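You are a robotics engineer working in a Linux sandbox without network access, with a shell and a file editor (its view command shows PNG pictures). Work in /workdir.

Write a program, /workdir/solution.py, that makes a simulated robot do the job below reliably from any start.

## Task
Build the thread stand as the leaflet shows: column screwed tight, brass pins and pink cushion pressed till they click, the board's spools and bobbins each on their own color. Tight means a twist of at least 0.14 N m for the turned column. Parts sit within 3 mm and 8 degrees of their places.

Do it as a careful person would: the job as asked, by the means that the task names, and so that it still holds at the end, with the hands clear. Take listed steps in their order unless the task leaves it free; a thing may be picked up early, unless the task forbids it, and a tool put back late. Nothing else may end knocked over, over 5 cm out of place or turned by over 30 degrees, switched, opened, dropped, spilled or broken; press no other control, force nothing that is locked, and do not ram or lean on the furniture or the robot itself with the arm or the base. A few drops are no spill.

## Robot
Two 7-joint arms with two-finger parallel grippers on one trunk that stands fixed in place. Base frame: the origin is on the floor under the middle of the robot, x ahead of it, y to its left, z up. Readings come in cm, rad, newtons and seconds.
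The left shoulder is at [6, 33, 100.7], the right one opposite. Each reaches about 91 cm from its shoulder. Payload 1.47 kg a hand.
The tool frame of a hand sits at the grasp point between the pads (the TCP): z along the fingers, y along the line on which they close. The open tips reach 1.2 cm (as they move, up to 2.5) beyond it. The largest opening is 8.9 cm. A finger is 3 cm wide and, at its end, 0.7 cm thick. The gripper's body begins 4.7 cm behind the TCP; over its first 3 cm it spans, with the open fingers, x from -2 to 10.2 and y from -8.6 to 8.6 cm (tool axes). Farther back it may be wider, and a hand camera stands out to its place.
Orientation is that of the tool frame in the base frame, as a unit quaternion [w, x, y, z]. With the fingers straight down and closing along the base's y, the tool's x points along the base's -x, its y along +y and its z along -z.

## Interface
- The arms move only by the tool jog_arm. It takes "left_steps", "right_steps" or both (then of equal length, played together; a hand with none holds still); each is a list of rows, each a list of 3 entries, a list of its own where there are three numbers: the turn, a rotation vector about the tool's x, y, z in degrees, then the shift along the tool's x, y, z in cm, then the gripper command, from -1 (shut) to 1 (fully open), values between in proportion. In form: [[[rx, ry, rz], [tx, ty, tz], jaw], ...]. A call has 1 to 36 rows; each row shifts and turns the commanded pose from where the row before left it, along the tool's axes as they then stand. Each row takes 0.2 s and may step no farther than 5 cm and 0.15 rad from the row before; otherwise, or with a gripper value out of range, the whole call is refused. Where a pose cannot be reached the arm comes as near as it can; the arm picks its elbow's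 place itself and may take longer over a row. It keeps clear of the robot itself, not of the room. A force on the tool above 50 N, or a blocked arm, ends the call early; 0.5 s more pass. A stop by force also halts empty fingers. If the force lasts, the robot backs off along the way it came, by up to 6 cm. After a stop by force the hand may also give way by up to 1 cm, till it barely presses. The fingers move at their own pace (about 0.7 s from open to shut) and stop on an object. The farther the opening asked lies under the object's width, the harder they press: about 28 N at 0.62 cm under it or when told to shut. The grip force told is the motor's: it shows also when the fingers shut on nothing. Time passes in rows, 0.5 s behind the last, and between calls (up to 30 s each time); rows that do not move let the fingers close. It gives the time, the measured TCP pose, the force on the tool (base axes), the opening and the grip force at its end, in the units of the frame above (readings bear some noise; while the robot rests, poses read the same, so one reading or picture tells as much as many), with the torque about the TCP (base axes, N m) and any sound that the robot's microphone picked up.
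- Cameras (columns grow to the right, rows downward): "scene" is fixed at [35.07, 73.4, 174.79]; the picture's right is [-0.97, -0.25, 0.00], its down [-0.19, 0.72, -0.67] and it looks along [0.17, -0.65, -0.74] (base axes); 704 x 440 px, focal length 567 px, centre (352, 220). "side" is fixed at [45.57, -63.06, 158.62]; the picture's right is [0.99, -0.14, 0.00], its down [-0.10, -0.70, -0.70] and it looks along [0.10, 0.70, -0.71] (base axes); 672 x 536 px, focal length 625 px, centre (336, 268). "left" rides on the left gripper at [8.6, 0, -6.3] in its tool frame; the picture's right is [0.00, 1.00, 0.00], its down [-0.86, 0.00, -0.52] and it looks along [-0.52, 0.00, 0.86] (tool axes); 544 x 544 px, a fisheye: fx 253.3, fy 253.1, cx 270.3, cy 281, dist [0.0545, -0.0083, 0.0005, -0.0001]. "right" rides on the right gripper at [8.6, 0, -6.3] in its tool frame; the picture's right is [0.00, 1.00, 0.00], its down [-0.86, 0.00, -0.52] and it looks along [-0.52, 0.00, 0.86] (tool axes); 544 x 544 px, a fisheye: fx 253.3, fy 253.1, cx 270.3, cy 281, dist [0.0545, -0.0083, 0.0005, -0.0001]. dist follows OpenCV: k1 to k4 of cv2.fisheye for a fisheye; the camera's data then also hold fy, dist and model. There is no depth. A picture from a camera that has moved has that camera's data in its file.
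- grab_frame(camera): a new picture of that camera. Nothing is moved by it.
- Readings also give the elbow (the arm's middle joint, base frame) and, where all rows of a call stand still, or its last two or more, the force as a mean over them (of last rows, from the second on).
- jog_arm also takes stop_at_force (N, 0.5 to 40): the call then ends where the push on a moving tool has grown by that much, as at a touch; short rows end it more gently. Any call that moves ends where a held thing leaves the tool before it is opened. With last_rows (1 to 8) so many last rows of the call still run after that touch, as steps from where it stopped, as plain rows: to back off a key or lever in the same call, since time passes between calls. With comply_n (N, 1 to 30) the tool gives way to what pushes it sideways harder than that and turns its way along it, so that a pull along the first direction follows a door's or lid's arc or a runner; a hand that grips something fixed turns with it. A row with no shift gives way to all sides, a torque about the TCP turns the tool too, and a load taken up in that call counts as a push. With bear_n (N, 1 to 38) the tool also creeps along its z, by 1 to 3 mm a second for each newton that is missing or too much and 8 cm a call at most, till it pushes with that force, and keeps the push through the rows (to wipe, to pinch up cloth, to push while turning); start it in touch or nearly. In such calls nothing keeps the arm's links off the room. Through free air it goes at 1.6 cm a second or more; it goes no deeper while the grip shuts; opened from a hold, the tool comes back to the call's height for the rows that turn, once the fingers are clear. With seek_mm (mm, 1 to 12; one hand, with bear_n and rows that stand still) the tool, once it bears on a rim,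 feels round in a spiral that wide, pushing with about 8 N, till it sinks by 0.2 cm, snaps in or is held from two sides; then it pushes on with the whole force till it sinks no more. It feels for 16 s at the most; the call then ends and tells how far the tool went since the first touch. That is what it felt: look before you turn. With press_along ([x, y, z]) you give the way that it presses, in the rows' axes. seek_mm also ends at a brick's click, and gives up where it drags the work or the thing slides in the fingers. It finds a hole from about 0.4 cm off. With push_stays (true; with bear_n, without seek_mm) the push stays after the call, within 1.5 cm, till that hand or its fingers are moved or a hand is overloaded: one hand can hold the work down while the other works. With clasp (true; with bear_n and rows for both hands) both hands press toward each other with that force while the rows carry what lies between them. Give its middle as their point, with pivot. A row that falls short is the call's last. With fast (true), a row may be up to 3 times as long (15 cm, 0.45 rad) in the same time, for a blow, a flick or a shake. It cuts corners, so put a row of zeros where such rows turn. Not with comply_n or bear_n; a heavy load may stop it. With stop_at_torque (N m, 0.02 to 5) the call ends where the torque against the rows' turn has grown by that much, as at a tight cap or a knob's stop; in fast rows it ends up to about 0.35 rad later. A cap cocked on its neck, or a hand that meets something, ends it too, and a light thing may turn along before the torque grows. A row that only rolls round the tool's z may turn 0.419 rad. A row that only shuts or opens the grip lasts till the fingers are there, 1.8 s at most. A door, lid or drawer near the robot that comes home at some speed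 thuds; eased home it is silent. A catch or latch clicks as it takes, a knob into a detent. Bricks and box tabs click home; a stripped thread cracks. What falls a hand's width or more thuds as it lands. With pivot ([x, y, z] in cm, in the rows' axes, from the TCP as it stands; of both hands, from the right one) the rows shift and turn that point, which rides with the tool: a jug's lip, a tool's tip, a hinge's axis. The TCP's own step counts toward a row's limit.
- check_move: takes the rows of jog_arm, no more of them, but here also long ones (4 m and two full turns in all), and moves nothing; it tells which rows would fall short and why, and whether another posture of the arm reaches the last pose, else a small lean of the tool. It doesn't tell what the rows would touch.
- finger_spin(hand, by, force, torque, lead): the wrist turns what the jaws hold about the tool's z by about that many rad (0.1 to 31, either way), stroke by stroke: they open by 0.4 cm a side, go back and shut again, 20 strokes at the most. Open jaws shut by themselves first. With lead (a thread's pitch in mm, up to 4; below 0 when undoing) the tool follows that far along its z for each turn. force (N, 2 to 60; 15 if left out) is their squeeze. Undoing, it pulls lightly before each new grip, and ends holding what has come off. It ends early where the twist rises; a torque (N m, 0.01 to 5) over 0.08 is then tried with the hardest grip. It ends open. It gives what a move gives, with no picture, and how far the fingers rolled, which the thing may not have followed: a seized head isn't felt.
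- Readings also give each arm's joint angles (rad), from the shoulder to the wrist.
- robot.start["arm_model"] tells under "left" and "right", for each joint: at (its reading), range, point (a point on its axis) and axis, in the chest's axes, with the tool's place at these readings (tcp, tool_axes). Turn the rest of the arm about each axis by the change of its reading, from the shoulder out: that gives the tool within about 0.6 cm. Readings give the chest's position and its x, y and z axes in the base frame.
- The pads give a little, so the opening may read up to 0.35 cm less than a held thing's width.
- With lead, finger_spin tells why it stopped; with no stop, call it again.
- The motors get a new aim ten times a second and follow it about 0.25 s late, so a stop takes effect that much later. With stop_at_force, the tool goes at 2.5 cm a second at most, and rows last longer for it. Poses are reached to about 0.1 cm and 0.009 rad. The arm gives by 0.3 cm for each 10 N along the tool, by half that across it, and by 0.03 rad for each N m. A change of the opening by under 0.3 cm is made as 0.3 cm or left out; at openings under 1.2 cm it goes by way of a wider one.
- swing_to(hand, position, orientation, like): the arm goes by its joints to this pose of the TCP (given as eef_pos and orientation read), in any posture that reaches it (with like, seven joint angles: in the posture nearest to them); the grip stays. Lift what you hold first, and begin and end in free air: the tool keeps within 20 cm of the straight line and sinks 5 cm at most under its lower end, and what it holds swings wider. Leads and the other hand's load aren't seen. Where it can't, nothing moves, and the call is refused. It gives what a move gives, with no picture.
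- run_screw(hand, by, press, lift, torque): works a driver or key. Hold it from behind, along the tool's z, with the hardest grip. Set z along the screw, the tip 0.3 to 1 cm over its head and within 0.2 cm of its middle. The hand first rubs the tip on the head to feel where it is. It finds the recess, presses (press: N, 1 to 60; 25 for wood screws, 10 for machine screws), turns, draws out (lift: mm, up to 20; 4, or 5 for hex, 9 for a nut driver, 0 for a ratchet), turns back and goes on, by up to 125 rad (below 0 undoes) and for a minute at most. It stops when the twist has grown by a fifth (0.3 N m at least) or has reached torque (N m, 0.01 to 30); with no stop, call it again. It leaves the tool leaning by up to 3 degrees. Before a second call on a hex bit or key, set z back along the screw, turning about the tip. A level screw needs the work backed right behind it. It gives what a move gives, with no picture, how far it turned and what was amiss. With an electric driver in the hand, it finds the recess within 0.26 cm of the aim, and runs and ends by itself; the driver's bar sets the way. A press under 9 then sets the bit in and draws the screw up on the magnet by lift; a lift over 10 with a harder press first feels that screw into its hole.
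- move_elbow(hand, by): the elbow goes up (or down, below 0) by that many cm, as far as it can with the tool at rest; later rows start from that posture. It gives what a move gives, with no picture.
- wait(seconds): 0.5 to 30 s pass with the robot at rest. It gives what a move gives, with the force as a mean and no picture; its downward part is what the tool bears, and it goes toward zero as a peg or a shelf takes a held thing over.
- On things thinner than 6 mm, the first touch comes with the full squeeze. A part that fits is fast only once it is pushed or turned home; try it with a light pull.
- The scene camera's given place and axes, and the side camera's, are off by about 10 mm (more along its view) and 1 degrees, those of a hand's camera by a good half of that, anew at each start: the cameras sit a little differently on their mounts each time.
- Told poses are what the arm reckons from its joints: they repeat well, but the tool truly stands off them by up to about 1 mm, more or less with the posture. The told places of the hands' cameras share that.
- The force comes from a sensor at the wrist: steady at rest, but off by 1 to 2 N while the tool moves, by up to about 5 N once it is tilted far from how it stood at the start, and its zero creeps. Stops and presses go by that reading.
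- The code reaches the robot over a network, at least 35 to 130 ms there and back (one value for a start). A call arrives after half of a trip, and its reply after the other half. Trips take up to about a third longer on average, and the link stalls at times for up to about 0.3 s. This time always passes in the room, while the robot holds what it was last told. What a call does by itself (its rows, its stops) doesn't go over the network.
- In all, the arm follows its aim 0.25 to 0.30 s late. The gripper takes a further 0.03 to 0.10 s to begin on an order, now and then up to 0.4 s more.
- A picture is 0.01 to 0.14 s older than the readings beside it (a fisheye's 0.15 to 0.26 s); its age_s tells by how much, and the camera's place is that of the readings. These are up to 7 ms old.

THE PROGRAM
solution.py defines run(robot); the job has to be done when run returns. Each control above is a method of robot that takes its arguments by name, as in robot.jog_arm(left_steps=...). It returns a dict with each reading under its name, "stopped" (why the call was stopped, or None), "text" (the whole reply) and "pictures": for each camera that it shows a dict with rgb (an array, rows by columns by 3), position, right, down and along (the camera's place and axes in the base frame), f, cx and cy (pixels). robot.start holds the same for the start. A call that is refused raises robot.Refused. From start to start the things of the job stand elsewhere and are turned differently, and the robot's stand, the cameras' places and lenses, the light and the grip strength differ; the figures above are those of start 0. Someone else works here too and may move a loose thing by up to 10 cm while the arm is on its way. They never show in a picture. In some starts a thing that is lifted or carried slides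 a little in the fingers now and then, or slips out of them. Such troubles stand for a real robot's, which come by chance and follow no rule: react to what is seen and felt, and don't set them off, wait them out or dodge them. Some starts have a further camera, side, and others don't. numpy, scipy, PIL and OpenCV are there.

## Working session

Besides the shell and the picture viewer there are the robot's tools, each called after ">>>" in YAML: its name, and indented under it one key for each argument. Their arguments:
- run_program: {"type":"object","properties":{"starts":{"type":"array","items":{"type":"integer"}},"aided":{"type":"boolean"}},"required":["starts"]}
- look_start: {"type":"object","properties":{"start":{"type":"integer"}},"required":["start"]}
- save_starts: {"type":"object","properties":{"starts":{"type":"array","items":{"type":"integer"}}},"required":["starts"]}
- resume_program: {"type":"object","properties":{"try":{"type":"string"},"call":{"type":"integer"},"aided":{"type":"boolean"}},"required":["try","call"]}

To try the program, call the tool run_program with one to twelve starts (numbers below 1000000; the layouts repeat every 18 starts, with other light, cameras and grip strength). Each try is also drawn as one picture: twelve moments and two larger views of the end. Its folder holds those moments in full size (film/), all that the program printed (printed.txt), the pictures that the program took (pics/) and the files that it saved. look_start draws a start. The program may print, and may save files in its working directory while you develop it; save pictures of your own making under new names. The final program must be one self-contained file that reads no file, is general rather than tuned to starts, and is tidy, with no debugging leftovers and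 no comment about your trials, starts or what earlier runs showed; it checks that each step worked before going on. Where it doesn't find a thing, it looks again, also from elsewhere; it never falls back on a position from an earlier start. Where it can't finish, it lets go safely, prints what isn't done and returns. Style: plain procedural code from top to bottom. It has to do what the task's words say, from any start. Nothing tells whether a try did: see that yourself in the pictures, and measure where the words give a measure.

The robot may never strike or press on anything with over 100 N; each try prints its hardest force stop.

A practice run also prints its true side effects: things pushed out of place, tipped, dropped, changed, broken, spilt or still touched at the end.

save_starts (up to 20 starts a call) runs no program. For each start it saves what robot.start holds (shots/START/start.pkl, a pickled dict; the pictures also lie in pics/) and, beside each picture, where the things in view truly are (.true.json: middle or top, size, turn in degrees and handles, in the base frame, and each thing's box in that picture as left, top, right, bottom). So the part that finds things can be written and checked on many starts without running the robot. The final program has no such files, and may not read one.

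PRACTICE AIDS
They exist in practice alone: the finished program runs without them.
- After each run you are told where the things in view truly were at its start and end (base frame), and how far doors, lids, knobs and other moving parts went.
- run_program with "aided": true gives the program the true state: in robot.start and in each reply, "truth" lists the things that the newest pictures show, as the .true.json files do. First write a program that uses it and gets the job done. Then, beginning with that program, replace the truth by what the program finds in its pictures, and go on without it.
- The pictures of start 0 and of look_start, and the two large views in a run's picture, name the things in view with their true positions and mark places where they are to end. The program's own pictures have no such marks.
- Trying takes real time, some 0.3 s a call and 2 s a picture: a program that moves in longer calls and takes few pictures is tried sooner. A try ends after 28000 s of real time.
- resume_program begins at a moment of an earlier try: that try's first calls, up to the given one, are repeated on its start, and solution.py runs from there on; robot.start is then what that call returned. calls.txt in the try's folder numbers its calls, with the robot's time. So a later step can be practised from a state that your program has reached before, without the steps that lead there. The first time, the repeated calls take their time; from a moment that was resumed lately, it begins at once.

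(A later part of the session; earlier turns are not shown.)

```bash
cd /workdir && cat src/f_steps.py
```

```text
# ---------------------------------------------------------------- taking and leaving

def held_part(job, hand):
    """The hand's load, placed in the room."""
    position, frame = pose_of(job, hand)
    load = job["load"][hand]
    return placed(load, position + frame @ load["foot"], frame @ load["axis"])


def take_as_load(job, hand, part, width):
    """Notes where a part sits in the hand; the pads have centred it between them."""
    position, frame = pose_of(job, hand)
    flat = np.array([1.0, 0.0, 1.0])
    job["load"][hand] = dict(placed(part, (part["foot"] - position) @ frame * flat, part["axis"] @ frame * flat), width=width)


def reach_around(job, hand, part, position, frame, opening):
    """Brings the open fingers round a part, looking at it on the way; returns the part as seen, or None."""
    start = way_out(job, hand, position, frame, opening)
    if start is None or not give_way_to(job, hand) or not travel(job, hand, start, frame, opening):
        return None
    view = look(job, hand)
    seen = seen_again(job, [view], part)
    if seen is None:
        forget(job, part)
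    if seen is None or forget_moved(job, [view], part):
        return None
    error = middle_of(seen) - middle_of(part)
    if np.linalg.norm(error) > 0.1:
        move_straight(job, hand, start + error, frame)
    if settle_at(job, hand, position + error, frame, step=0.4, stop_at_force=5):
        if np.linalg.norm(pose_of(job, hand)[0] - position - error) > 0.3:
            move_straight(job, hand, start + error, frame, step=0.8)
            forget(job, part)
            return None
        shift(job, hand, 0.12 * UP)
    return seen


def pick(job, plan):
    """Takes a part as planned and lifts it clear."""
    hand, width = plan["hand"], plan["load"]["width"]
    seen = reach_around(job, hand, plan["part"], plan["position"], plan["frame"], plan["opening"])
    if seen is None:
        return False
    set_opening(job, hand, 0)
    if abs(width_of(job, hand) - width) < 0.33:
        take_as_load(job, hand, seen, width)
        forget(job, seen)
    else:
        set_opening(job, hand, plan["opening"])
    withdraw(job, hand)
    forget(job, seen)
    return job["load"][hand] is not None


def let_go(job, hand):
    """Opens the fingers where they are and takes them away."""
    part = held_part(job, hand)
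    job["load"][hand] = None
    set_opening(job, hand, width_of(job, hand) + RELEASE_PLAY + 0.1)
    remember(job, part)
    withdraw(job, hand)
    return part


def has_slid(job, hand):
    """Looks at how the load sits in the fingers, and notes it if that has changed."""
    views, part, frame = [look(job, hand)], held_part(job, hand), pose_of(job, hand)[1]
    kept = fit_to_edges(job, views, part, (2, 1.5), ((0.05, 0.03, 0.05), 0.01), frame)
    fits = [fit_to_edges(job, views, placed(part, part["foot"] + frame @ offset, part["axis"]),
                         (5, 4, 3, 2, 1.5), ((0.4, 0.03, 0.4), (0.15, 0.01, 0.15)), frame)
            for offset in [(0, 0, 0), (0.6, 0, 0), (-0.6, 0, 0), (0, 0, 0.6), (0, 0, 1.2)]]
    best = max(fits, key=lambda fit: fit["match"])
    if best["match"] < kept["match"] + 0.08:
        return False
    take_as_load(job, hand, best, job["load"][hand]["width"])
    return True


def hover(job, hand, goal, height):
    """Carries the load to this height over its goal; returns the tool pose that has it at the goal, or None."""
    for position, frame in leaving_poses(job, hand, goal, height)[:5]:
        if travel(job, hand, position + height * UP, frame):
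            return position, frame
        if job["load"][hand] is None:
            break
    return None


def set_down(job, hand, goals):
    """Puts the load on the board at the first of these poses that can be reached."""
    for goal in goals:
        pose = hover(job, hand, goal, 2.0)
        if job["load"][hand] is None:
            return False
        if pose is not None:
            shift(job, hand, -2.5 * UP, step=0.2, stop_at_force=2.5)
            if job["load"][hand] is None:
                return False
            part = let_go(job, hand)
            seen = seen_again(job, [look(job, hand)], placed(part, goal["foot"], goal["axis"]), (0.4, 0.4, 0.04))
            forget(job, part) if seen is None else remember(job, seen)
            return True
    return False


def put_aside(job, hand):
    """Frees the hand of its load, on a free spot of the board if it can, else right under it."""
    if job["load"][hand] is not None:
        part = held_part(job, hand)
        set_down(job, hand, resting_places(job, part, middle_of(part)))
    if job["load"][hand] is not None:
        shift(job, hand, -20 * UP, step=0.3, stop_at_force=2.5)
    if job["load"][hand] is not None:
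        forget(job, let_go(job, hand))


# ---------------------------------------------------------------- fitting

def ease(job, hand, unloaded):
    """Gives way to what pushes the tool sideways; returns the step taken."""
    push = (steady_force(job, hand) - unloaded) * (1, 1, 0)
    step = unit(push) * min(0.014 * np.linalg.norm(push), 0.2) * (np.linalg.norm(push) > 2.5)
    if step.any():
        shift(job, hand, step)
    return step


def tap(job, hand, start, frame, depth):
    """Lowers the load from a point till it touches; returns where the tool ends."""
    position = pose_of(job, hand)[0]
    points = np.array([np.r_[position[:2], max(position[2], start[2])], start, start])
    stopped = jog(job, hand, rows_through(job, hand, points, [frame] * 3))
    if not stopped:
        shift(job, hand, -depth * UP, step=0.15, stop_at_force=2.5)
    return pose_of(job, hand)[0]


def feel_in(job, hand, home, frame, seat):
    """Taps round the seat, each time where the hole most likely is, till the load sinks in.

    home is where the tool should be with the load on its seat.
    """
    steps = np.arange(-0.75, 0.76, 0.025)
    grid = np.stack(np.meshgrid(steps, steps, indexing="ij"), axis=-1)
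    belief = sum(share / doubt ** 2 * np.exp(-0.5 * np.sum(grid ** 2, axis=-1) / doubt ** 2)
                 for share, doubt in ((0.8, 0.1), (0.2, 0.25)))
    level, above = seat["entry"], 0.8
    if job["load"][hand]["kind"] == "pin":
        level = tap(job, hand, home + (0.9, 0, level + above), frame, above + 0.6)[2] - home[2]
        above = 0.3
    for _ in range(45):
        if job["load"][hand] is None:
            return False
        chance = ndimage.gaussian_filter(belief, 0.7 * seat["play"] / 0.025)
        aim = grid[np.unravel_index(chance.argmax(), chance.shape)]
        end = tap(job, hand, home + (*aim, level + above), frame, above + seat["sink"] + 0.25) - home
        if end[2] < level - seat["sink"]:
            return job["load"][hand] is not None
        level, above = max(level, end[2]) if above < 0.5 else max(end[2], level - 0.15), 0.3
        belief *= 1 - 0.9 / (1 + np.exp((np.linalg.norm(grid - end[:2], axis=-1) - seat["play"]) / 0.02))
    return False


def slide_down(job, hand, height, unloaded):
    """Lowers a load that is on its peg till the tool is at this height or the load rests; returns what is left."""
    for _ in range(3):
        ease(job, hand, unloaded)
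        before = pose_of(job, hand)[0][2]
        if before - height < 0.1 or job["load"][hand] is None:
            break
        if not shift(job, hand, (height - before) * UP, step=0.25, stop_at_force=4):
            break
        if pose_of(job, hand)[0][2] - height < 0.45:
            break
    return pose_of(job, hand)[0][2] - height


def press(job, hand, force, way, unloaded):
    """Presses straight down, harder step by step, till it clicks or this force or way is reached."""
    start = pose_of(job, hand)[0]
    for _ in range(16):
        push, gone = force_on(job, hand) - unloaded, start - pose_of(job, hand)[0]
        if "snap" in job["heard"] or push[2] > force or gone[2] > way:
            break
        aside = (0.02 * push + 0.5 * gone) * (1, 1, 0)
        if shift(job, hand, aside - np.clip(0.05 * (force - push[2]), 0.12, 0.35) * UP, step=0.15, rest=3):
            break
    for _ in range(8):
        push = force_on(job, hand) - unloaded
        if push[2] < 3:
            break
        shift(job, hand, push * (0.014, 0.014, 0.035), rest=3)


def line_up(job, hand, seat):
    """Carries the load over its seat; returns the tool pose that has it on the seat and the gap to leave, or None."""
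    pose = None
    for _ in range(3):
        for gap in seat["gaps"]:
            pose = hover(job, hand, placed(job["load"][hand], seat["foot"] + gap * UP, UP), seat["entry"] + 0.9 - gap)
            if pose is not None or job["load"][hand] is None:
                break
        if pose is None or not has_slid(job, hand):
            break
    return pose and (pose[0] - gap * UP, pose[1], gap)


def seat_part(job, hand, seat):
    """Brings the load onto its seat, lets it go there and looks whether it stays."""
    for other in job["parts"]:
        if not other["seated"]:
            other.pop("seat", None)
    part = job["parts"][job["load"][hand]["id"]]
    part["seat"] = seat
    lined_up = line_up(job, hand, seat)
    if lined_up is None:
        return False
    home, frame, gap = lined_up
    unloaded, job["heard"] = force_on(job, hand), ""
    if not feel_in(job, hand, home, frame, seat):
        move_straight(job, hand, home + (seat["entry"] + 2) * UP, frame, step=0.8)
        return False
    if part["kind"] in PUSH_FITS:
        ease(job, hand, unloaded)
        press(job, hand, 15 if part["kind"] == "pin" else 22, pose_of(job, hand)[0][2] - home[2] + 0.6, unloaded)
    else:
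        slide_down(job, hand, home[2] + (gap if gap > seat["proud"] else gap - 0.3), unloaded)
    if job["load"][hand] is None:
        return False
    part["clicked"] = "snap" in job["heard"]
    ease(job, hand, unloaded)
    let_go(job, hand)
    if found_on_seat(job, [look(job, hand)], part):
        return True
    views = views_from(job, hand, base_poses(job, hand)[:3])
    if not (views and found_on_seat(job, views, part)):
        forget(job, part)
    return part["seated"]


def stroke_plans(job, column):
    """Ways to turn the standing column stroke by stroke: hand, first tool pose and the stroke's angle."""
    band = KINDS["column"]["bands"][0]
    feet, axes, firmness = holds_for("column", band)
    steep = axes[:, 2] < -0.95
    positions, frames = poses_around(column, feet[steep], axes[steep])
    scores = rate_poses(job, column, positions, frames, band[2], band[2] + 1.3, 4.5)
    scores = scores + (firmness[steep] - np.abs(feet[steep, 0] + 6 * axes[steep, 0]))[:, None]
    plans = []
    for count in (12, 8, 5, 3):
        worst = np.min([np.roll(scores, i, axis=2) for i in range(count + 1)], axis=0) + 0.15 * count
        for flat in np.argsort(-worst, axis=None)[:3]:
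            side, hold, first = np.unravel_index(flat, worst.shape)
            if np.isfinite(worst[side, hold, first]):
                plans.append((worst[side, hold, first], HANDS[side], positions[hold, first], frames[hold, first], count * np.pi / 12))
    return [plan[1:] for plan in sorted(plans, key=lambda plan: -plan[0])]


def turn_about(job, hand, centre, pose, start, end, step, **options):
    """Turns the tool clockwise round an upright axis, from one angle past a pose to another."""
    angles = np.linspace(start, end, 1 + int(np.ceil(abs(end - start) / step)))[1:]
    spins = turn(-angles[:, None] * UP)
    positions = centre + spins @ (pose[0] - centre) - 0.1 * angles[:, None] / (2 * np.pi) * UP
    return jog(job, hand, rows_through(job, hand, positions, spins @ pose[1]), **options)


def twist_on(job, hand, centre):
    """The torque on the tool round an upright axis, in N m."""
    arm = (pose_of(job, hand)[0] - centre) / 100
    return job["reading"][hand + "_wrist_torque"][2] + np.cross(arm, job["reading"][hand + "_force"])[2]


def twist_home(job, hand, centre, idle):
    """Turns on by small steps till the twist, read at rest, is high enough; returns that twist."""
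    for _ in range(10):
        turn_about(job, hand, centre, pose_of(job, hand), 0, 0.03, 0.015)
        jog(job, hand, still_rows(job, hand, 2))
        twist = twist_on(job, hand, centre) - idle
        if twist >= TIGHT:
            break
    return twist


def screw_tight(job, column):
    """Turns the column down its thread till it is tight."""
    width = KINDS["column"]["bands"][0][2]
    for hand, position, frame, stroke in stroke_plans(job, column)[:4]:
        seen = reach_around(job, hand, column, position, frame, width + 1.3)
        if seen is not None or not column["seated"]:
            break
    else:
        return False
    if seen is None:
        return False
    centre, pose = middle_of(seen), pose_of(job, hand)
    unloaded, idle = steady_force(job, hand), twist_on(job, hand, centre)
    turned, twist, stopped = 0, 0, None
    while turned < 10 * np.pi and twist < TIGHT:
        set_opening(job, hand, 0 if stopped else width - 0.3)
        if abs(width_of(job, hand) - width) > 0.33:
            break
        step = ease(job, hand, unloaded)
        centre, pose = centre + step, (pose[0] + step, pose[1])
        if stopped:
            twist, stopped = twist_home(job, hand, centre, idle), None
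        else:
            stopped = turn_about(job, hand, centre, pose, 0, stroke, 0.12, stop_at_torque=0.15)
        angle = stroke / 2 - Rotation.from_matrix(pose_of(job, hand)[1] @ pose[1].T @ turn(stroke / 2 * UP)).as_rotvec()[2]
        turned += max(angle, 0.5)
        set_opening(job, hand, width + 1.3)
        turn_about(job, hand, centre, pose, angle, 0, 0.14)
    set_opening(job, hand, width + 1.3)
    withdraw(job, hand)
    refit_base(job, hand)
    print(f"The column is screwed in with {twist:.2f} N m.")
    return twist >= TIGHT


def click_home(job, part):
    """Presses on a seated push fit with the finger tips till it clicks, or is felt to be all the way down."""
    top = part["seat"]["foot"] + length_of(part["kind"]) * UP
    hands = sorted(HANDS, key=lambda hand: np.linalg.norm(pose_of(job, hand)[0] - top))
    job["heard"] = ""
    touching = touch(job, hands, top + 2 * part["seat"]["proud"] * UP, 1.5)
    if touching is None:
        return False
    hand, unloaded = touching
    press(job, hand, 37, 2.5, unloaded)
    down = tip_height(job, hand) < top[2] + 0.25
    shift(job, hand, 2.5 * UP)
    return "snap" in job["heard"] or down


# ---------------------------------------------------------------- the steps

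def seat_of(job, part):
    """Where a part is to end; the pins fill the holes from the back."""
    colour = part.get("colour")
    if part["kind"] == "pin":
        colour = COLOURS[::-1][sum(p["kind"] == "pin" and p["done"] for p in job["parts"])]
    seat = SEATS[part["kind"]]
    place = (*HOLES.get(colour, (0, 0)), seat["height"])
    return dict(seat, place=place, foot=on_base(job, place))


def next_plans(job, kind):
    """Plans for the part of this kind that should go next: of those that can go straight, the hardest."""
    choices = [plans_for(job, part, seat_of(job, part)) for part in other_parts(job) if part["kind"] == kind and not part["seated"]]
    choices = [plans for plans in choices if plans]
    straight = [plans for plans in choices if plans[0]["seat"] and plans[0]["score"] > GOOD_PLAN and kind != "pin"]
    if straight:
        return min(straight, key=lambda plans: plans[0]["score"])
    return max(choices, key=lambda plans: plans[0]["score"], default=[])


def move_next(job, kind):
    """Takes a part of this kind to its seat, or to a place that allows a better grip."""
    plans = next_plans(job, kind)
    for plan in plans[:1] + plans[1::4][:5]:
        unknown = len(missing(job))
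        if pick(job, plan):
            hand = plan["hand"]
            seat_part(job, hand, plan["seat"]) if plan["seat"] else set_down(job, hand, [plan["goal"]])
            put_aside(job, hand)
            return
        if len(missing(job)) > unknown:
            return
    for part in other_parts(job):
        if part["kind"] == kind and not part["seated"]:
            forget(job, part)


def finish_part(job, part):
    """Screws or presses home a seated part, if it needs that."""
    if part["kind"] == "column":
        part["done"] = screw_tight(job, part)
    else:
        part["done"] = part["kind"] not in PUSH_FITS or part.get("clicked") or click_home(job, part)
    if part["done"]:
        part["foot"] = on_base(job, part["seat"]["place"])
    else:
        forget(job, part)


def do_step(job, kind):
    """Fits all parts of a kind; tells whether that worked."""
    parts = [part for part in job["parts"] if part["kind"] == kind]
    for count in range(1, len(parts) + 1):
        for attempt in range(8):
            if missing(job):
                search(job, thorough=attempt > 2)
            if sum(part["seated"] for part in parts) < count:
                move_next(job, kind)
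            for part in parts:
                if part["seated"] and not part["done"]:
                    finish_part(job, part)
            if sum(part["done"] for part in parts) >= count:
                break
        else:
            return False
    return True


def new_job(robot):
    start = robot.start
    kinds = [("cushion", ()), ("spool", COLOURS), ("bobbin", COLOURS), ("column", ()), ("collar", ())] + 4 * [("pin", ())]
    parts = [dict(kind=kind, seated=False, done=False, **extra) for kind, colours in kinds
             for extra in [dict(colour=colour) for colour in colours] or [{}]]
    return dict(robot=robot, reading=start, heard="", parts=[dict(part, id=i) for i, part in enumerate(parts)],
                shoulder={hand: np.add(start["arm_model"][hand]["point"][0], start["chest position"]) for hand in HANDS},
                jaw=dict.fromkeys(HANDS, 1.0), load=dict.fromkeys(HANDS),
                mount={hand: np.zeros(6) for hand in HANDS}, offset={hand: np.zeros(3) for hand in HANDS})


def build(job):
    views = []
    for hand in HANDS:
        near = get_bearings(job, hand) or get_bearings(job, hand)
        if near is None:
            return
        views += near + views_from(job, hand, board_poses(job, hand))
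    find_missing(job, views)
    for kind in SEATS:
        if not do_step(job, kind):
            return


def run(robot):
    job = new_job(robot)
    try:
        build(job)
    except robot.Refused as refusal:
        print("The robot refused a move:", refusal)
    for hand in HANDS:
        put_aside(job, hand)
        park(job, hand)
    left = [name_of(part) for part in job["parts"] if not part["done"]]
    print("Not done: " + ", ".join(left) + "." if left else "The thread stand is built.")
```

```bash
cd /workdir && cat src/c_look.py src/d_plan.py
```

```text
# ---------------------------------------------------------------- pictures

def camera_of(job, view, mount=None):
    """Place and axes of a view's camera, corrected by how it truly sits on its hand."""
    mount = job["mount"][view["hand"]] if mount is None else mount
    return view["position"] - job["offset"][view["hand"]] + view["axes"] @ mount[:3], view["axes"] @ turn(mount[3:])


def bent(view, angle):
    k1, k2, k3, k4 = view["dist"]
    square = angle * angle
    return angle * (1 + square * (k1 + square * (k2 + square * (k3 + square * k4))))


def project(view, camera, points):
    local = (points - camera[0]) @ camera[1]
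    radius = np.hypot(local[..., 0], local[..., 1]) + 1e-9
    scale = bent(view, np.minimum(np.arctan2(radius, local[..., 2]), 1.5)) / radius
    return local[..., :2] * scale[..., None] * view["focal"] + view["centre"]


def rays(view, camera, pixels):
    flat = (pixels - view["centre"]) / view["focal"]
    angles = np.linspace(0, 1.5, 300)
    angle = np.interp(np.linalg.norm(flat, axis=-1), bent(view, angles), angles)[..., None]
    return np.concatenate([unit(flat) * np.sin(angle), np.cos(angle)], axis=-1) @ camera[1].T


def pixel_values(image, pixels):
    """Values at the nearest pixels; the picture's border stands for all that lies outside."""
    columns = np.clip(pixels[..., 0] + 0.5, 0, image.shape[1] - 1).astype(np.intp)
    rows = np.clip(pixels[..., 1] + 0.5, 0, image.shape[0] - 1).astype(np.intp)
    return image[rows, columns]


def clear_pixels(view, camera, tool, width):
    """Where a picture shows the room and not the gripper or the lens's rim."""
    height, breadth = view["shape"]
    clear = np.zeros((height, breadth), np.uint8)
    cv2.circle(clear, tuple(int(v) for v in view["centre"]), int(1.1 * view["focal"][0]), 1, -1)
    clear[[0, 1, -2, -1]] = clear[:, [0, 1, -2, -1]] = 0
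    pad, tip = width / 2, tip_reach(width)
    for side in (-1, 1):
        fingers = [(x, side * (pad + y), tip - z) for x in (-1.5, 1.5)
                   for y, z in ((0, 0), (0.8, 0), (1.5, 1.2), (0, 3), (1.6, 3), (0, 5), (4, 5))]
        corners = project(view, camera, tool[0] + np.array(fingers) @ tool[1].T)
        cv2.fillConvexPoly(clear, cv2.convexHull(corners.round().astype(np.int32)), 0)
    clear[int(project(view, camera, tool[0] + tool[1] @ (2.4, 0, -4.2))[1]):] = 0
    return cv2.erode(clear, np.ones((5, 5), np.uint8)) > 0


def grey_of(job, view, rgb):
    """The colour that the grey board has in this picture."""
    samples = rgb[::8, ::8][view["clear"][::8, ::8]]
    if "stand" in job:
        x, y = np.meshgrid(np.arange(-9.5, 9.6), np.arange(-32, 32.1))
        points = np.stack([x, y, 0 * x + BOARD[2][1]], axis=-1)[(np.abs(x) > 8.5) | (np.abs(y) > 9.5)]
        pixels = project(view, camera_of(job, view), on_stand(job, points))
        seen = pixel_values(view["clear"], pixels)
        if seen.sum() > 60:
            samples = pixel_values(rgb, pixels[seen])
    brightest = samples.max(axis=1)
    greyish = (samples.min(axis=1) > 0.7 * brightest) & (brightest > 50) & (brightest < 250)
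    return np.median(samples[greyish], axis=0) if greyish.sum() > 20 else np.full(3, 140, np.float32)


def make_view(job, hand, picture, tool, width):
    """A picture with its camera, and with its colours balanced on the board."""
    left, _, right = np.linalg.svd(np.array([picture["right"], picture["down"], picture["along"]]).T)
    view = dict(hand=hand, position=np.array(picture["position"]), axes=left @ right, dist=picture["dist"],
                focal=np.array([picture["f"], picture["fy"]]), centre=np.array([picture["cx"], picture["cy"]]),
                shape=picture["rgb"].shape[:2])
    view["clear"] = clear_pixels(view, camera_of(job, view), tool, width)
    rgb = cv2.GaussianBlur(picture["rgb"].astype(np.float32), (0, 0), 0.6)
    rgb = rgb * (np.float32(BOARD_GREY) / grey_of(job, view, rgb)).astype(np.float32)
    hue, saturation, value = cv2.split(cv2.cvtColor(rgb, cv2.COLOR_RGB2HSV))
    shares = dict(dark=(0.3 - value) / 0.15, white=(value - 0.6) / 0.1 * (saturation < 0.2))
    for name, ranges in PAINTS.items():
        shares[name] = np.maximum.reduce([
            np.minimum.reduce([0.5 + ((high - low) / 2 - np.abs((hue - (low + high) / 2 + 180) % 360 - 180)) / 5,
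                               0.5 + (saturation - least) / 0.14, (value - 0.03) / 0.04])
            for low, high, least in ranges])
    view["paint"] = {name: (255 * np.clip(share, 0, 1) * view["clear"]).astype(np.uint8) for name, share in shares.items()}
    red, green, blue = cv2.split(np.log(rgb + 0.08))
    view["tones"] = np.dstack([(red + green + blue) / 4, red - green, (red + green) / 2 - blue])
    return view


def look(job, hand):
    picture = job["robot"].grab_frame(camera=hand)["pictures"][hand]
    return make_view(job, hand, picture, pose_of(job, hand), width_of(job, hand))


def nearest_edges(view, pixels, normals, reach):
    """Along each normal, the place and the strength of the best colour step within reach."""
    steps = np.arange(-reach - 1.5, reach + 1.6, 0.5)
    line = (pixels[:, None] + steps[:, None] * normals[:, None]).astype(np.float32)
    tones = cv2.remap(view["tones"], line[..., 0], line[..., 1], cv2.INTER_LINEAR)
    rise = np.linalg.norm(tones[:, 4:] - tones[:, :-4], axis=2)
    before, middle, after, steps = rise[:, :-2], rise[:, 1:-1], rise[:, 2:], steps[3:-3]
    peaks = np.sqrt(middle) * (middle >= before) * (middle > after) * (1 - 0.5 * (steps / reach) ** 2)
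    best = np.arange(len(pixels)), peaks.argmax(axis=1)
    bend = np.minimum(before[best] - 2 * middle[best] + after[best], -1e-6)
    offsets = steps[best[1]] + 0.25 * np.clip((before[best] - after[best]) / bend, -1, 1)
    strength = middle[best] * (peaks[best] > 0) * pixel_values(view["clear"], pixels)
    return pixels + offsets[:, None] * normals, strength


def normals_of(view, camera, points, tangents):
    """Pixels of points on an outline, with the outline's normals in the picture."""
    pixels = project(view, camera, points)
    along = unit(project(view, camera, points + 0.01 * tangents) - pixels)
    return pixels, np.c_[along[:, 1], -along[:, 0]]


# ---------------------------------------------------------------- finding the base and the cameras' mounts

def ring(count):
    angles = np.arange(count) * 2 * np.pi / count
    return np.c_[np.cos(angles), np.sin(angles), 0 * angles]


def spots_of(view, colour, count):
    """Middles and areas of the largest spots of a colour."""
    mask = cv2.morphologyEx((view["paint"][colour] > 127).astype(np.uint8), cv2.MORPH_OPEN, np.ones((2, 2), np.uint8))
    _, _, stats, middles = cv2.connectedComponentsWithStats(mask)
    order = 1 + np.argsort(-stats[1:, cv2.CC_STAT_AREA])[:count]
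    return [(middles[i] - 0.5, stats[i, cv2.CC_STAT_AREA]) for i in order if stats[i, cv2.CC_STAT_AREA] >= 12]


def stand_at(values):
    return dict(origin=np.array(values[:3]), axes=turn(values[3] * UP))


def find_base(job, view):
    """The base's frame from three of its dots, as (x, y, z, turn), or None."""
    camera, colours = camera_of(job, view), ("yellow", "green", "blue")
    model = np.array([complex(*HOLES[colour]) for colour in colours])
    best, least = None, 0.6
    for spots in itertools.product(*[spots_of(view, colour, 8) for colour in colours]):
        lines = rays(view, camera, np.array([middle for middle, _ in spots]))
        seen = (lines[:, 0] + 1j * lines[:, 1]) / np.maximum(-lines[:, 2], 0.05)
        (scale, middle), *_ = np.linalg.lstsq(np.c_[model, np.ones(3)], seen, rcond=None)
        height = 1 / max(abs(scale), 1e-6)
        areas = np.array([area for _, area in spots]) / view["focal"].prod() * height ** 2 / np.abs(lines[:, 2]) ** 3
        misfit = np.abs(seen - scale * model - middle).max() * height + np.abs(np.sqrt(areas / np.pi) - DOT_RADIUS).mean()
        if misfit < least:
            best = np.r_[camera[0] + height * np.array([middle.real, middle.imag, -1]), np.angle(scale)]
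            least = misfit
    return best


def fit_to_dots(job, hand, views, base, free):
    """Fits the camera's mount (6 values) and the base's frame (4 values) to the dots, as far as they are free.

    Returns both and the misfit in pixels.
    """
    middles = np.array([(*HOLES[colour], 0) for colour in COLOURS])
    rims = (middles[:, None] + DOT_RADIUS * ring(40)).reshape(-1, 3)
    tangents = np.tile(np.cross(UP, ring(40)), (4, 1))
    values = np.r_[job["mount"][hand], base]

    def in_room(points):
        return values[6:9] + points @ turn(values[9] * UP).T

    def misfits(chosen):
        values[free] = chosen
        found = [np.sum((project(view, camera_of(job, view, values[:6]), in_room(points)) - pixels) * normals, axis=1)
                 for view, points, pixels, normals in marks]
        return np.concatenate(found + [values[:3] * 0.5, values[3:6] * 30])

    marks = []
    for view, (colour, middle) in itertools.product(views, zip(COLOURS, middles)):
        outline = project(view, camera_of(job, view), in_room(middle + DOT_RADIUS * ring(12)))
        area = cv2.contourArea(outline.astype(np.float32))
        for pixel, size in spots_of(view, colour, 4):
            if np.linalg.norm(pixel - outline.mean(axis=0)) < 0.7 * np.sqrt(area) and 0.7 < size / area < 1.3:
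                marks.append((view, np.array([middle, middle]), np.array([pixel, pixel]), np.eye(2)))
    if len(marks) < len(free):
        return values[:6], values[6:], np.inf
    values[free] = least_squares(misfits, values[free], loss="soft_l1").x
    for reach in (5, 3, 2):
        marks = []
        for view in views:
            pixels, normals = normals_of(view, camera_of(job, view, values[:6]), in_room(rims), tangents @ turn(values[9] * UP).T)
            edges, strength = nearest_edges(view, pixels, normals, reach)
            marks.append((view, *(a[strength > 0.08] for a in (rims, edges, normals))))
        values[free] = least_squares(misfits, values[free], loss="cauchy", f_scale=0.6).x
    return values[:6], values[6:], np.median(np.abs(misfits(values[free])))


# ---------------------------------------------------------------- choosing grips

@functools.cache
def holds_for(kind, band):
    """The ways to hold a part by a band: its foot and axis in the tool frame, and how firm each is.

    A hold is set by the slant of the fingers against the axis, by the height of their lowest
    corner over the foot, and by how far their farthest corner goes past the axis.
    """
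    low, high, width, least = band
    heights = 0.22 + np.arange(-30, 40) * np.clip((high - low) / 7, 0.16, 0.5)
    pasts = (0.16, 0.45, 0.75, 1.05, 1.3, 1.5, 1.9, 2.4)
    slant, height, past = (g.ravel() for g in np.meshgrid(np.radians(np.arange(-165, 181, 15)), heights, pasts))
    sin, cos, tip = np.sin(slant), np.cos(slant), tip_reach(width)
    axes = np.c_[sin, 0 * sin, -cos]
    across = np.c_[cos, 0 * sin, sin] * np.where(sin < -1e-6, -1, 1)[:, None]
    feet = tip * UP - (height + 1.5 * np.abs(sin))[:, None] * axes - (past - 1.5 * np.abs(cos))[:, None] * across
    line = feet[:, None] + np.linspace(low, high, 41)[:, None] * axes[:, None]
    inside = np.minimum(tip - line[..., 2], 1.5 - np.abs(line[..., 0]))
    touching = (inside > 0.1) & (line[..., 2] > tip - 3.7)
    contact = touching.mean(axis=1) * (high - low)
    inside = (inside * touching).sum(axis=1) / np.maximum(touching.sum(axis=1), 1)
    aside = np.abs((line[..., 0] * touching).sum(axis=1)) / np.maximum(touching.sum(axis=1), 1)
    good = (contact >= least) & (inside >= min(0.38, width * 0.27))
    pad = np.array([(x, width / 2, tip - z) for x in np.linspace(-1.5, 1.5, 5) for z in np.linspace(0, 5, 8)])
    for wider in [cylinder for cylinder in KINDS[kind]["hull"] if cylinder[0] > width / 2 + 0.1]:
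        for i in np.flatnonzero(good):
            offset = pad - feet[i]
            along = offset @ axes[i]
            beside = np.linalg.norm(offset - along[:, None] * axes[i], axis=1) > wider[0] + 0.05
            good[i] = (beside | (along < wider[1] - 0.15) | (along > wider[2] + 0.15)).all()
    firmness = np.minimum(contact / least, 1.5) + 0.9 * np.minimum(inside, 0.9) - 0.3 * aside
    return feet[good], axes[good], firmness[good] - 0.8 * (band != KINDS[kind]["bands"][0])


def poses_around(part, feet, axes, count=24):
    """For each hold, the tool poses round the part's axis at which the held part stands as `part` does."""
    beside = np.cross(UP, part["axis"]) if abs(part["axis"][2]) < 0.99 else (0, 1, 0)
    around = frame_along(part["axis"], unit(beside)) @ turn(np.arange(count)[:, None] * 2 * np.pi / count * UP)
    frames = around[None] @ frame_along(axes).transpose(0, 2, 1)[:, None]
    return part["foot"] - np.einsum("hkij,hj->hki", frames, feet), frames


def rate_poses(job, part, positions, frames, width, opening, rise, wanted=True):
    """Scores, for each hand, of tool poses that take or leave the part; -inf where they collide."""
    shape = positions.shape[:-1]
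    positions, frames = positions.reshape(-1, 3), frames.reshape(-1, 3, 3)
    wanted = np.broadcast_to(wanted, (2,) + shape).reshape(2, -1) & (frames[:, 2, 2] < -0.3)
    scores = np.full(wanted.shape, -np.inf)
    for hand, row, chosen in zip(HANDS, scores, wanted):
        if chosen.any():
            row[chosen] = comfort(job, hand, positions[chosen], frames[chosen], rise)
    alive = np.flatnonzero(np.isfinite(scores).any(axis=0))
    others = other_parts(job, part)
    room = np.full(len(positions), -np.inf)
    room[alive] = np.minimum(wrist_clearance(job, positions[alive], frames[alive]), 1.0)
    shut, wide = finger_balls(width), finger_balls(opening)
    tips = np.concatenate([shut[:12], wide[:12]])
    checks = ((tips, [], 0.1, 2.0), (wide, others, 0.1, 1.0), (body_balls(opening), others + [part], 0.3, 1.0))
    for balls, parts, least, weight in checks:
        alive = alive[room[alive] > 0]
        room[alive] = np.minimum(room[alive], weight * (ball_clearance(job, positions[alive], frames[alive], balls, parts) - least))
    scores = np.where(room > 0, scores + 1.5 * np.sqrt(np.maximum(room, 0)), -np.inf)
    return scores.reshape((2,) + shape)


def grip_options(job, part, play):
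    """All ways to take the part as it lies, with each hand's scores by hold and by turn."""
    options = []
    either = KINDS[part["kind"]]["two_way"] and abs(part["axis"][2]) < 0.6
    for version, band in itertools.product([part, reversed_part(part)][:1 + either], KINDS[part["kind"]]["bands"]):
        feet, axes, firmness = holds_for(part["kind"], band)
        positions, frames = poses_around(version, feet, axes)
        scores = rate_poses(job, version, positions, frames, band[2], band[2] + play, 3.5) + firmness[:, None]
        options.append(dict(part=version, feet=feet, axes=axes, positions=positions, frames=frames,
                            scores=scores, width=band[2], opening=band[2] + play))
    return options


def plans_to(job, options, goal, rise):
    """Plans that take the part with one grip to the goal, the best first."""
    plans = []
    for option in options:
        usable = np.isfinite(option["scores"]).any(axis=2)
        holds = np.flatnonzero(usable.any(axis=0))
        if not len(holds):
            continue
        positions, frames = poses_around(goal, option["feet"][holds], option["axes"][holds])
        ends = rate_poses(job, goal, positions, frames, option["width"], option["width"] + RELEASE_PLAY, rise,
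                          usable[:, holds, None])
        totals = option["scores"][:, holds] + ends.max(axis=2, keepdims=True)
        for flat in np.argsort(-totals, axis=None)[:40]:
            side, index, around = np.unravel_index(flat, totals.shape)
            if np.isfinite(totals[side, index, around]):
                hold = holds[index]
                load = dict(placed(option["part"], option["feet"][hold], option["axes"][hold]), width=option["width"])
                plans.append(dict(score=totals[side, index, around], hand=HANDS[side], part=option["part"], load=load,
                                  position=option["positions"][hold, around], frame=option["frames"][hold, around],
                                  opening=option["opening"], goal=goal))
    return sorted(plans, key=lambda plan: -plan["score"])


def leaving_poses(job, hand, goal, rise):
    """Tool poses that put the hand's load at the goal, the best first."""
    load = job["load"][hand]
    positions, frames = poses_around(goal, load["foot"][None], load["axis"][None], 48)
    side = HANDS.index(hand)
    scores = rate_poses(job, goal, positions, frames, load["width"], load["width"] + RELEASE_PLAY, rise,
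                        np.arange(2)[:, None, None] == side)[side, 0]
    roll = coordinates(job, hand, positions[0], frames[0])[:, 5] - present(job, hand)[5]
    scores = scores - 0.1 * np.abs(roll)
    return [(positions[0, i], frames[0, i]) for i in np.argsort(-scores) if np.isfinite(scores[i])]


def resting_places(job, part, near):
    """Poses on the free board where the part may wait for another grip, the handiest first."""
    kind, others = part["kind"], other_parts(job, part)
    x, y = np.meshgrid(np.arange(-6, 7, 1.5), np.arange(-30, 30.1, 1.5))
    spots = on_stand(job, np.stack([x, y, 0 * x - 1], axis=-1).reshape(-1, 3))
    axes = [] if kind in ("pin", "column") else [UP]
    if kind not in ("collar", "cushion"):
        axes += [np.array([-np.cos(angle), np.sin(angle), 0]) for angle in np.radians((0, 45, -45, 90, -90))]
    found = []
    for rank, axis in enumerate(axes):
        middles = at_rest(job, kind, spots, np.tile(axis, (len(spots), 1)))
        rims = part_balls(dict(kind=kind, axis=axis, foot=-length_of(kind) / 2 * axis))[:, :3]
        local = in_stand(job, middles[:, None] + rims)
        room = np.minimum.reduce([box_distance(local, box) for box in FIXTURES[2:]]
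                                 + [part_distance(middles[:, None] + rims, other) for other in others]).min(axis=1)
        inland = (local[..., 0].min(axis=1) > BOARD[0][0] + 0.5) & (np.abs(local[..., 1]).max(axis=1) < BOARD[1][1] - 1)
        cost = np.where(inland & (room > 1), 0.1 * np.linalg.norm(middles - near, axis=1) - np.minimum(room, 3.5), np.inf)
        for _ in range(2):
            best = cost.argmin()
            if np.isfinite(cost[best]):
                found.append((cost[best] + 0.3 * rank, placed(part, middles[best] - axis * length_of(kind) / 2, axis)))
            cost[np.linalg.norm(middles - middles[best], axis=1) < 8] = np.inf
    return [pose for _, pose in sorted(found, key=lambda entry: entry[0])]


def direct_plans(job, part, options, seat):
    """Plans that bring the part to its seat, or to where it can slide the rest of the way down its pin."""
    plans = []
    for gap in seat["gaps"]:
        found = plans_to(job, options, placed(part, seat["foot"] + gap * UP, UP), max(seat["entry"] + 1, 4) - gap)
        plans += [dict(plan, score=plan["score"] - 0.6 * gap, seat=seat) for plan in found]
        if plans and max(plan["score"] for plan in plans) > GOOD_PLAN:
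            break
    return sorted(plans, key=lambda plan: -plan["score"])


def plans_for(job, part, seat):
    """Plans for the part's next move: to its seat, or else to a place that allows a better grip."""
    plans, choices = [], []
    for play in (1.3, 0.75):
        choices.append(grip_options(job, part, play))
        plans += [dict(plan, score=plan["score"] + 0.6 * (play - 1.3)) for plan in direct_plans(job, part, choices[-1], seat)]
        if plans and max(plan["score"] for plan in plans) > GOOD_PLAN:
            break
    for rest in resting_places(job, part, middle_of(part)):
        if plans and max(plan["score"] for plan in plans) > FAIR_PLAN:
            break
        first = next(filter(None, (plans_to(job, options, rest, 2.0) for options in choices)), [])
        second = direct_plans(job, rest, grip_options(job, rest, 1.3), seat) if first else []
        plans += [dict(plan, score=min(plan["score"], second[0]["score"] if second else 0) - 0.5, seat=None) for plan in first]
    return sorted(plans, key=lambda plan: -plan["score"])
```

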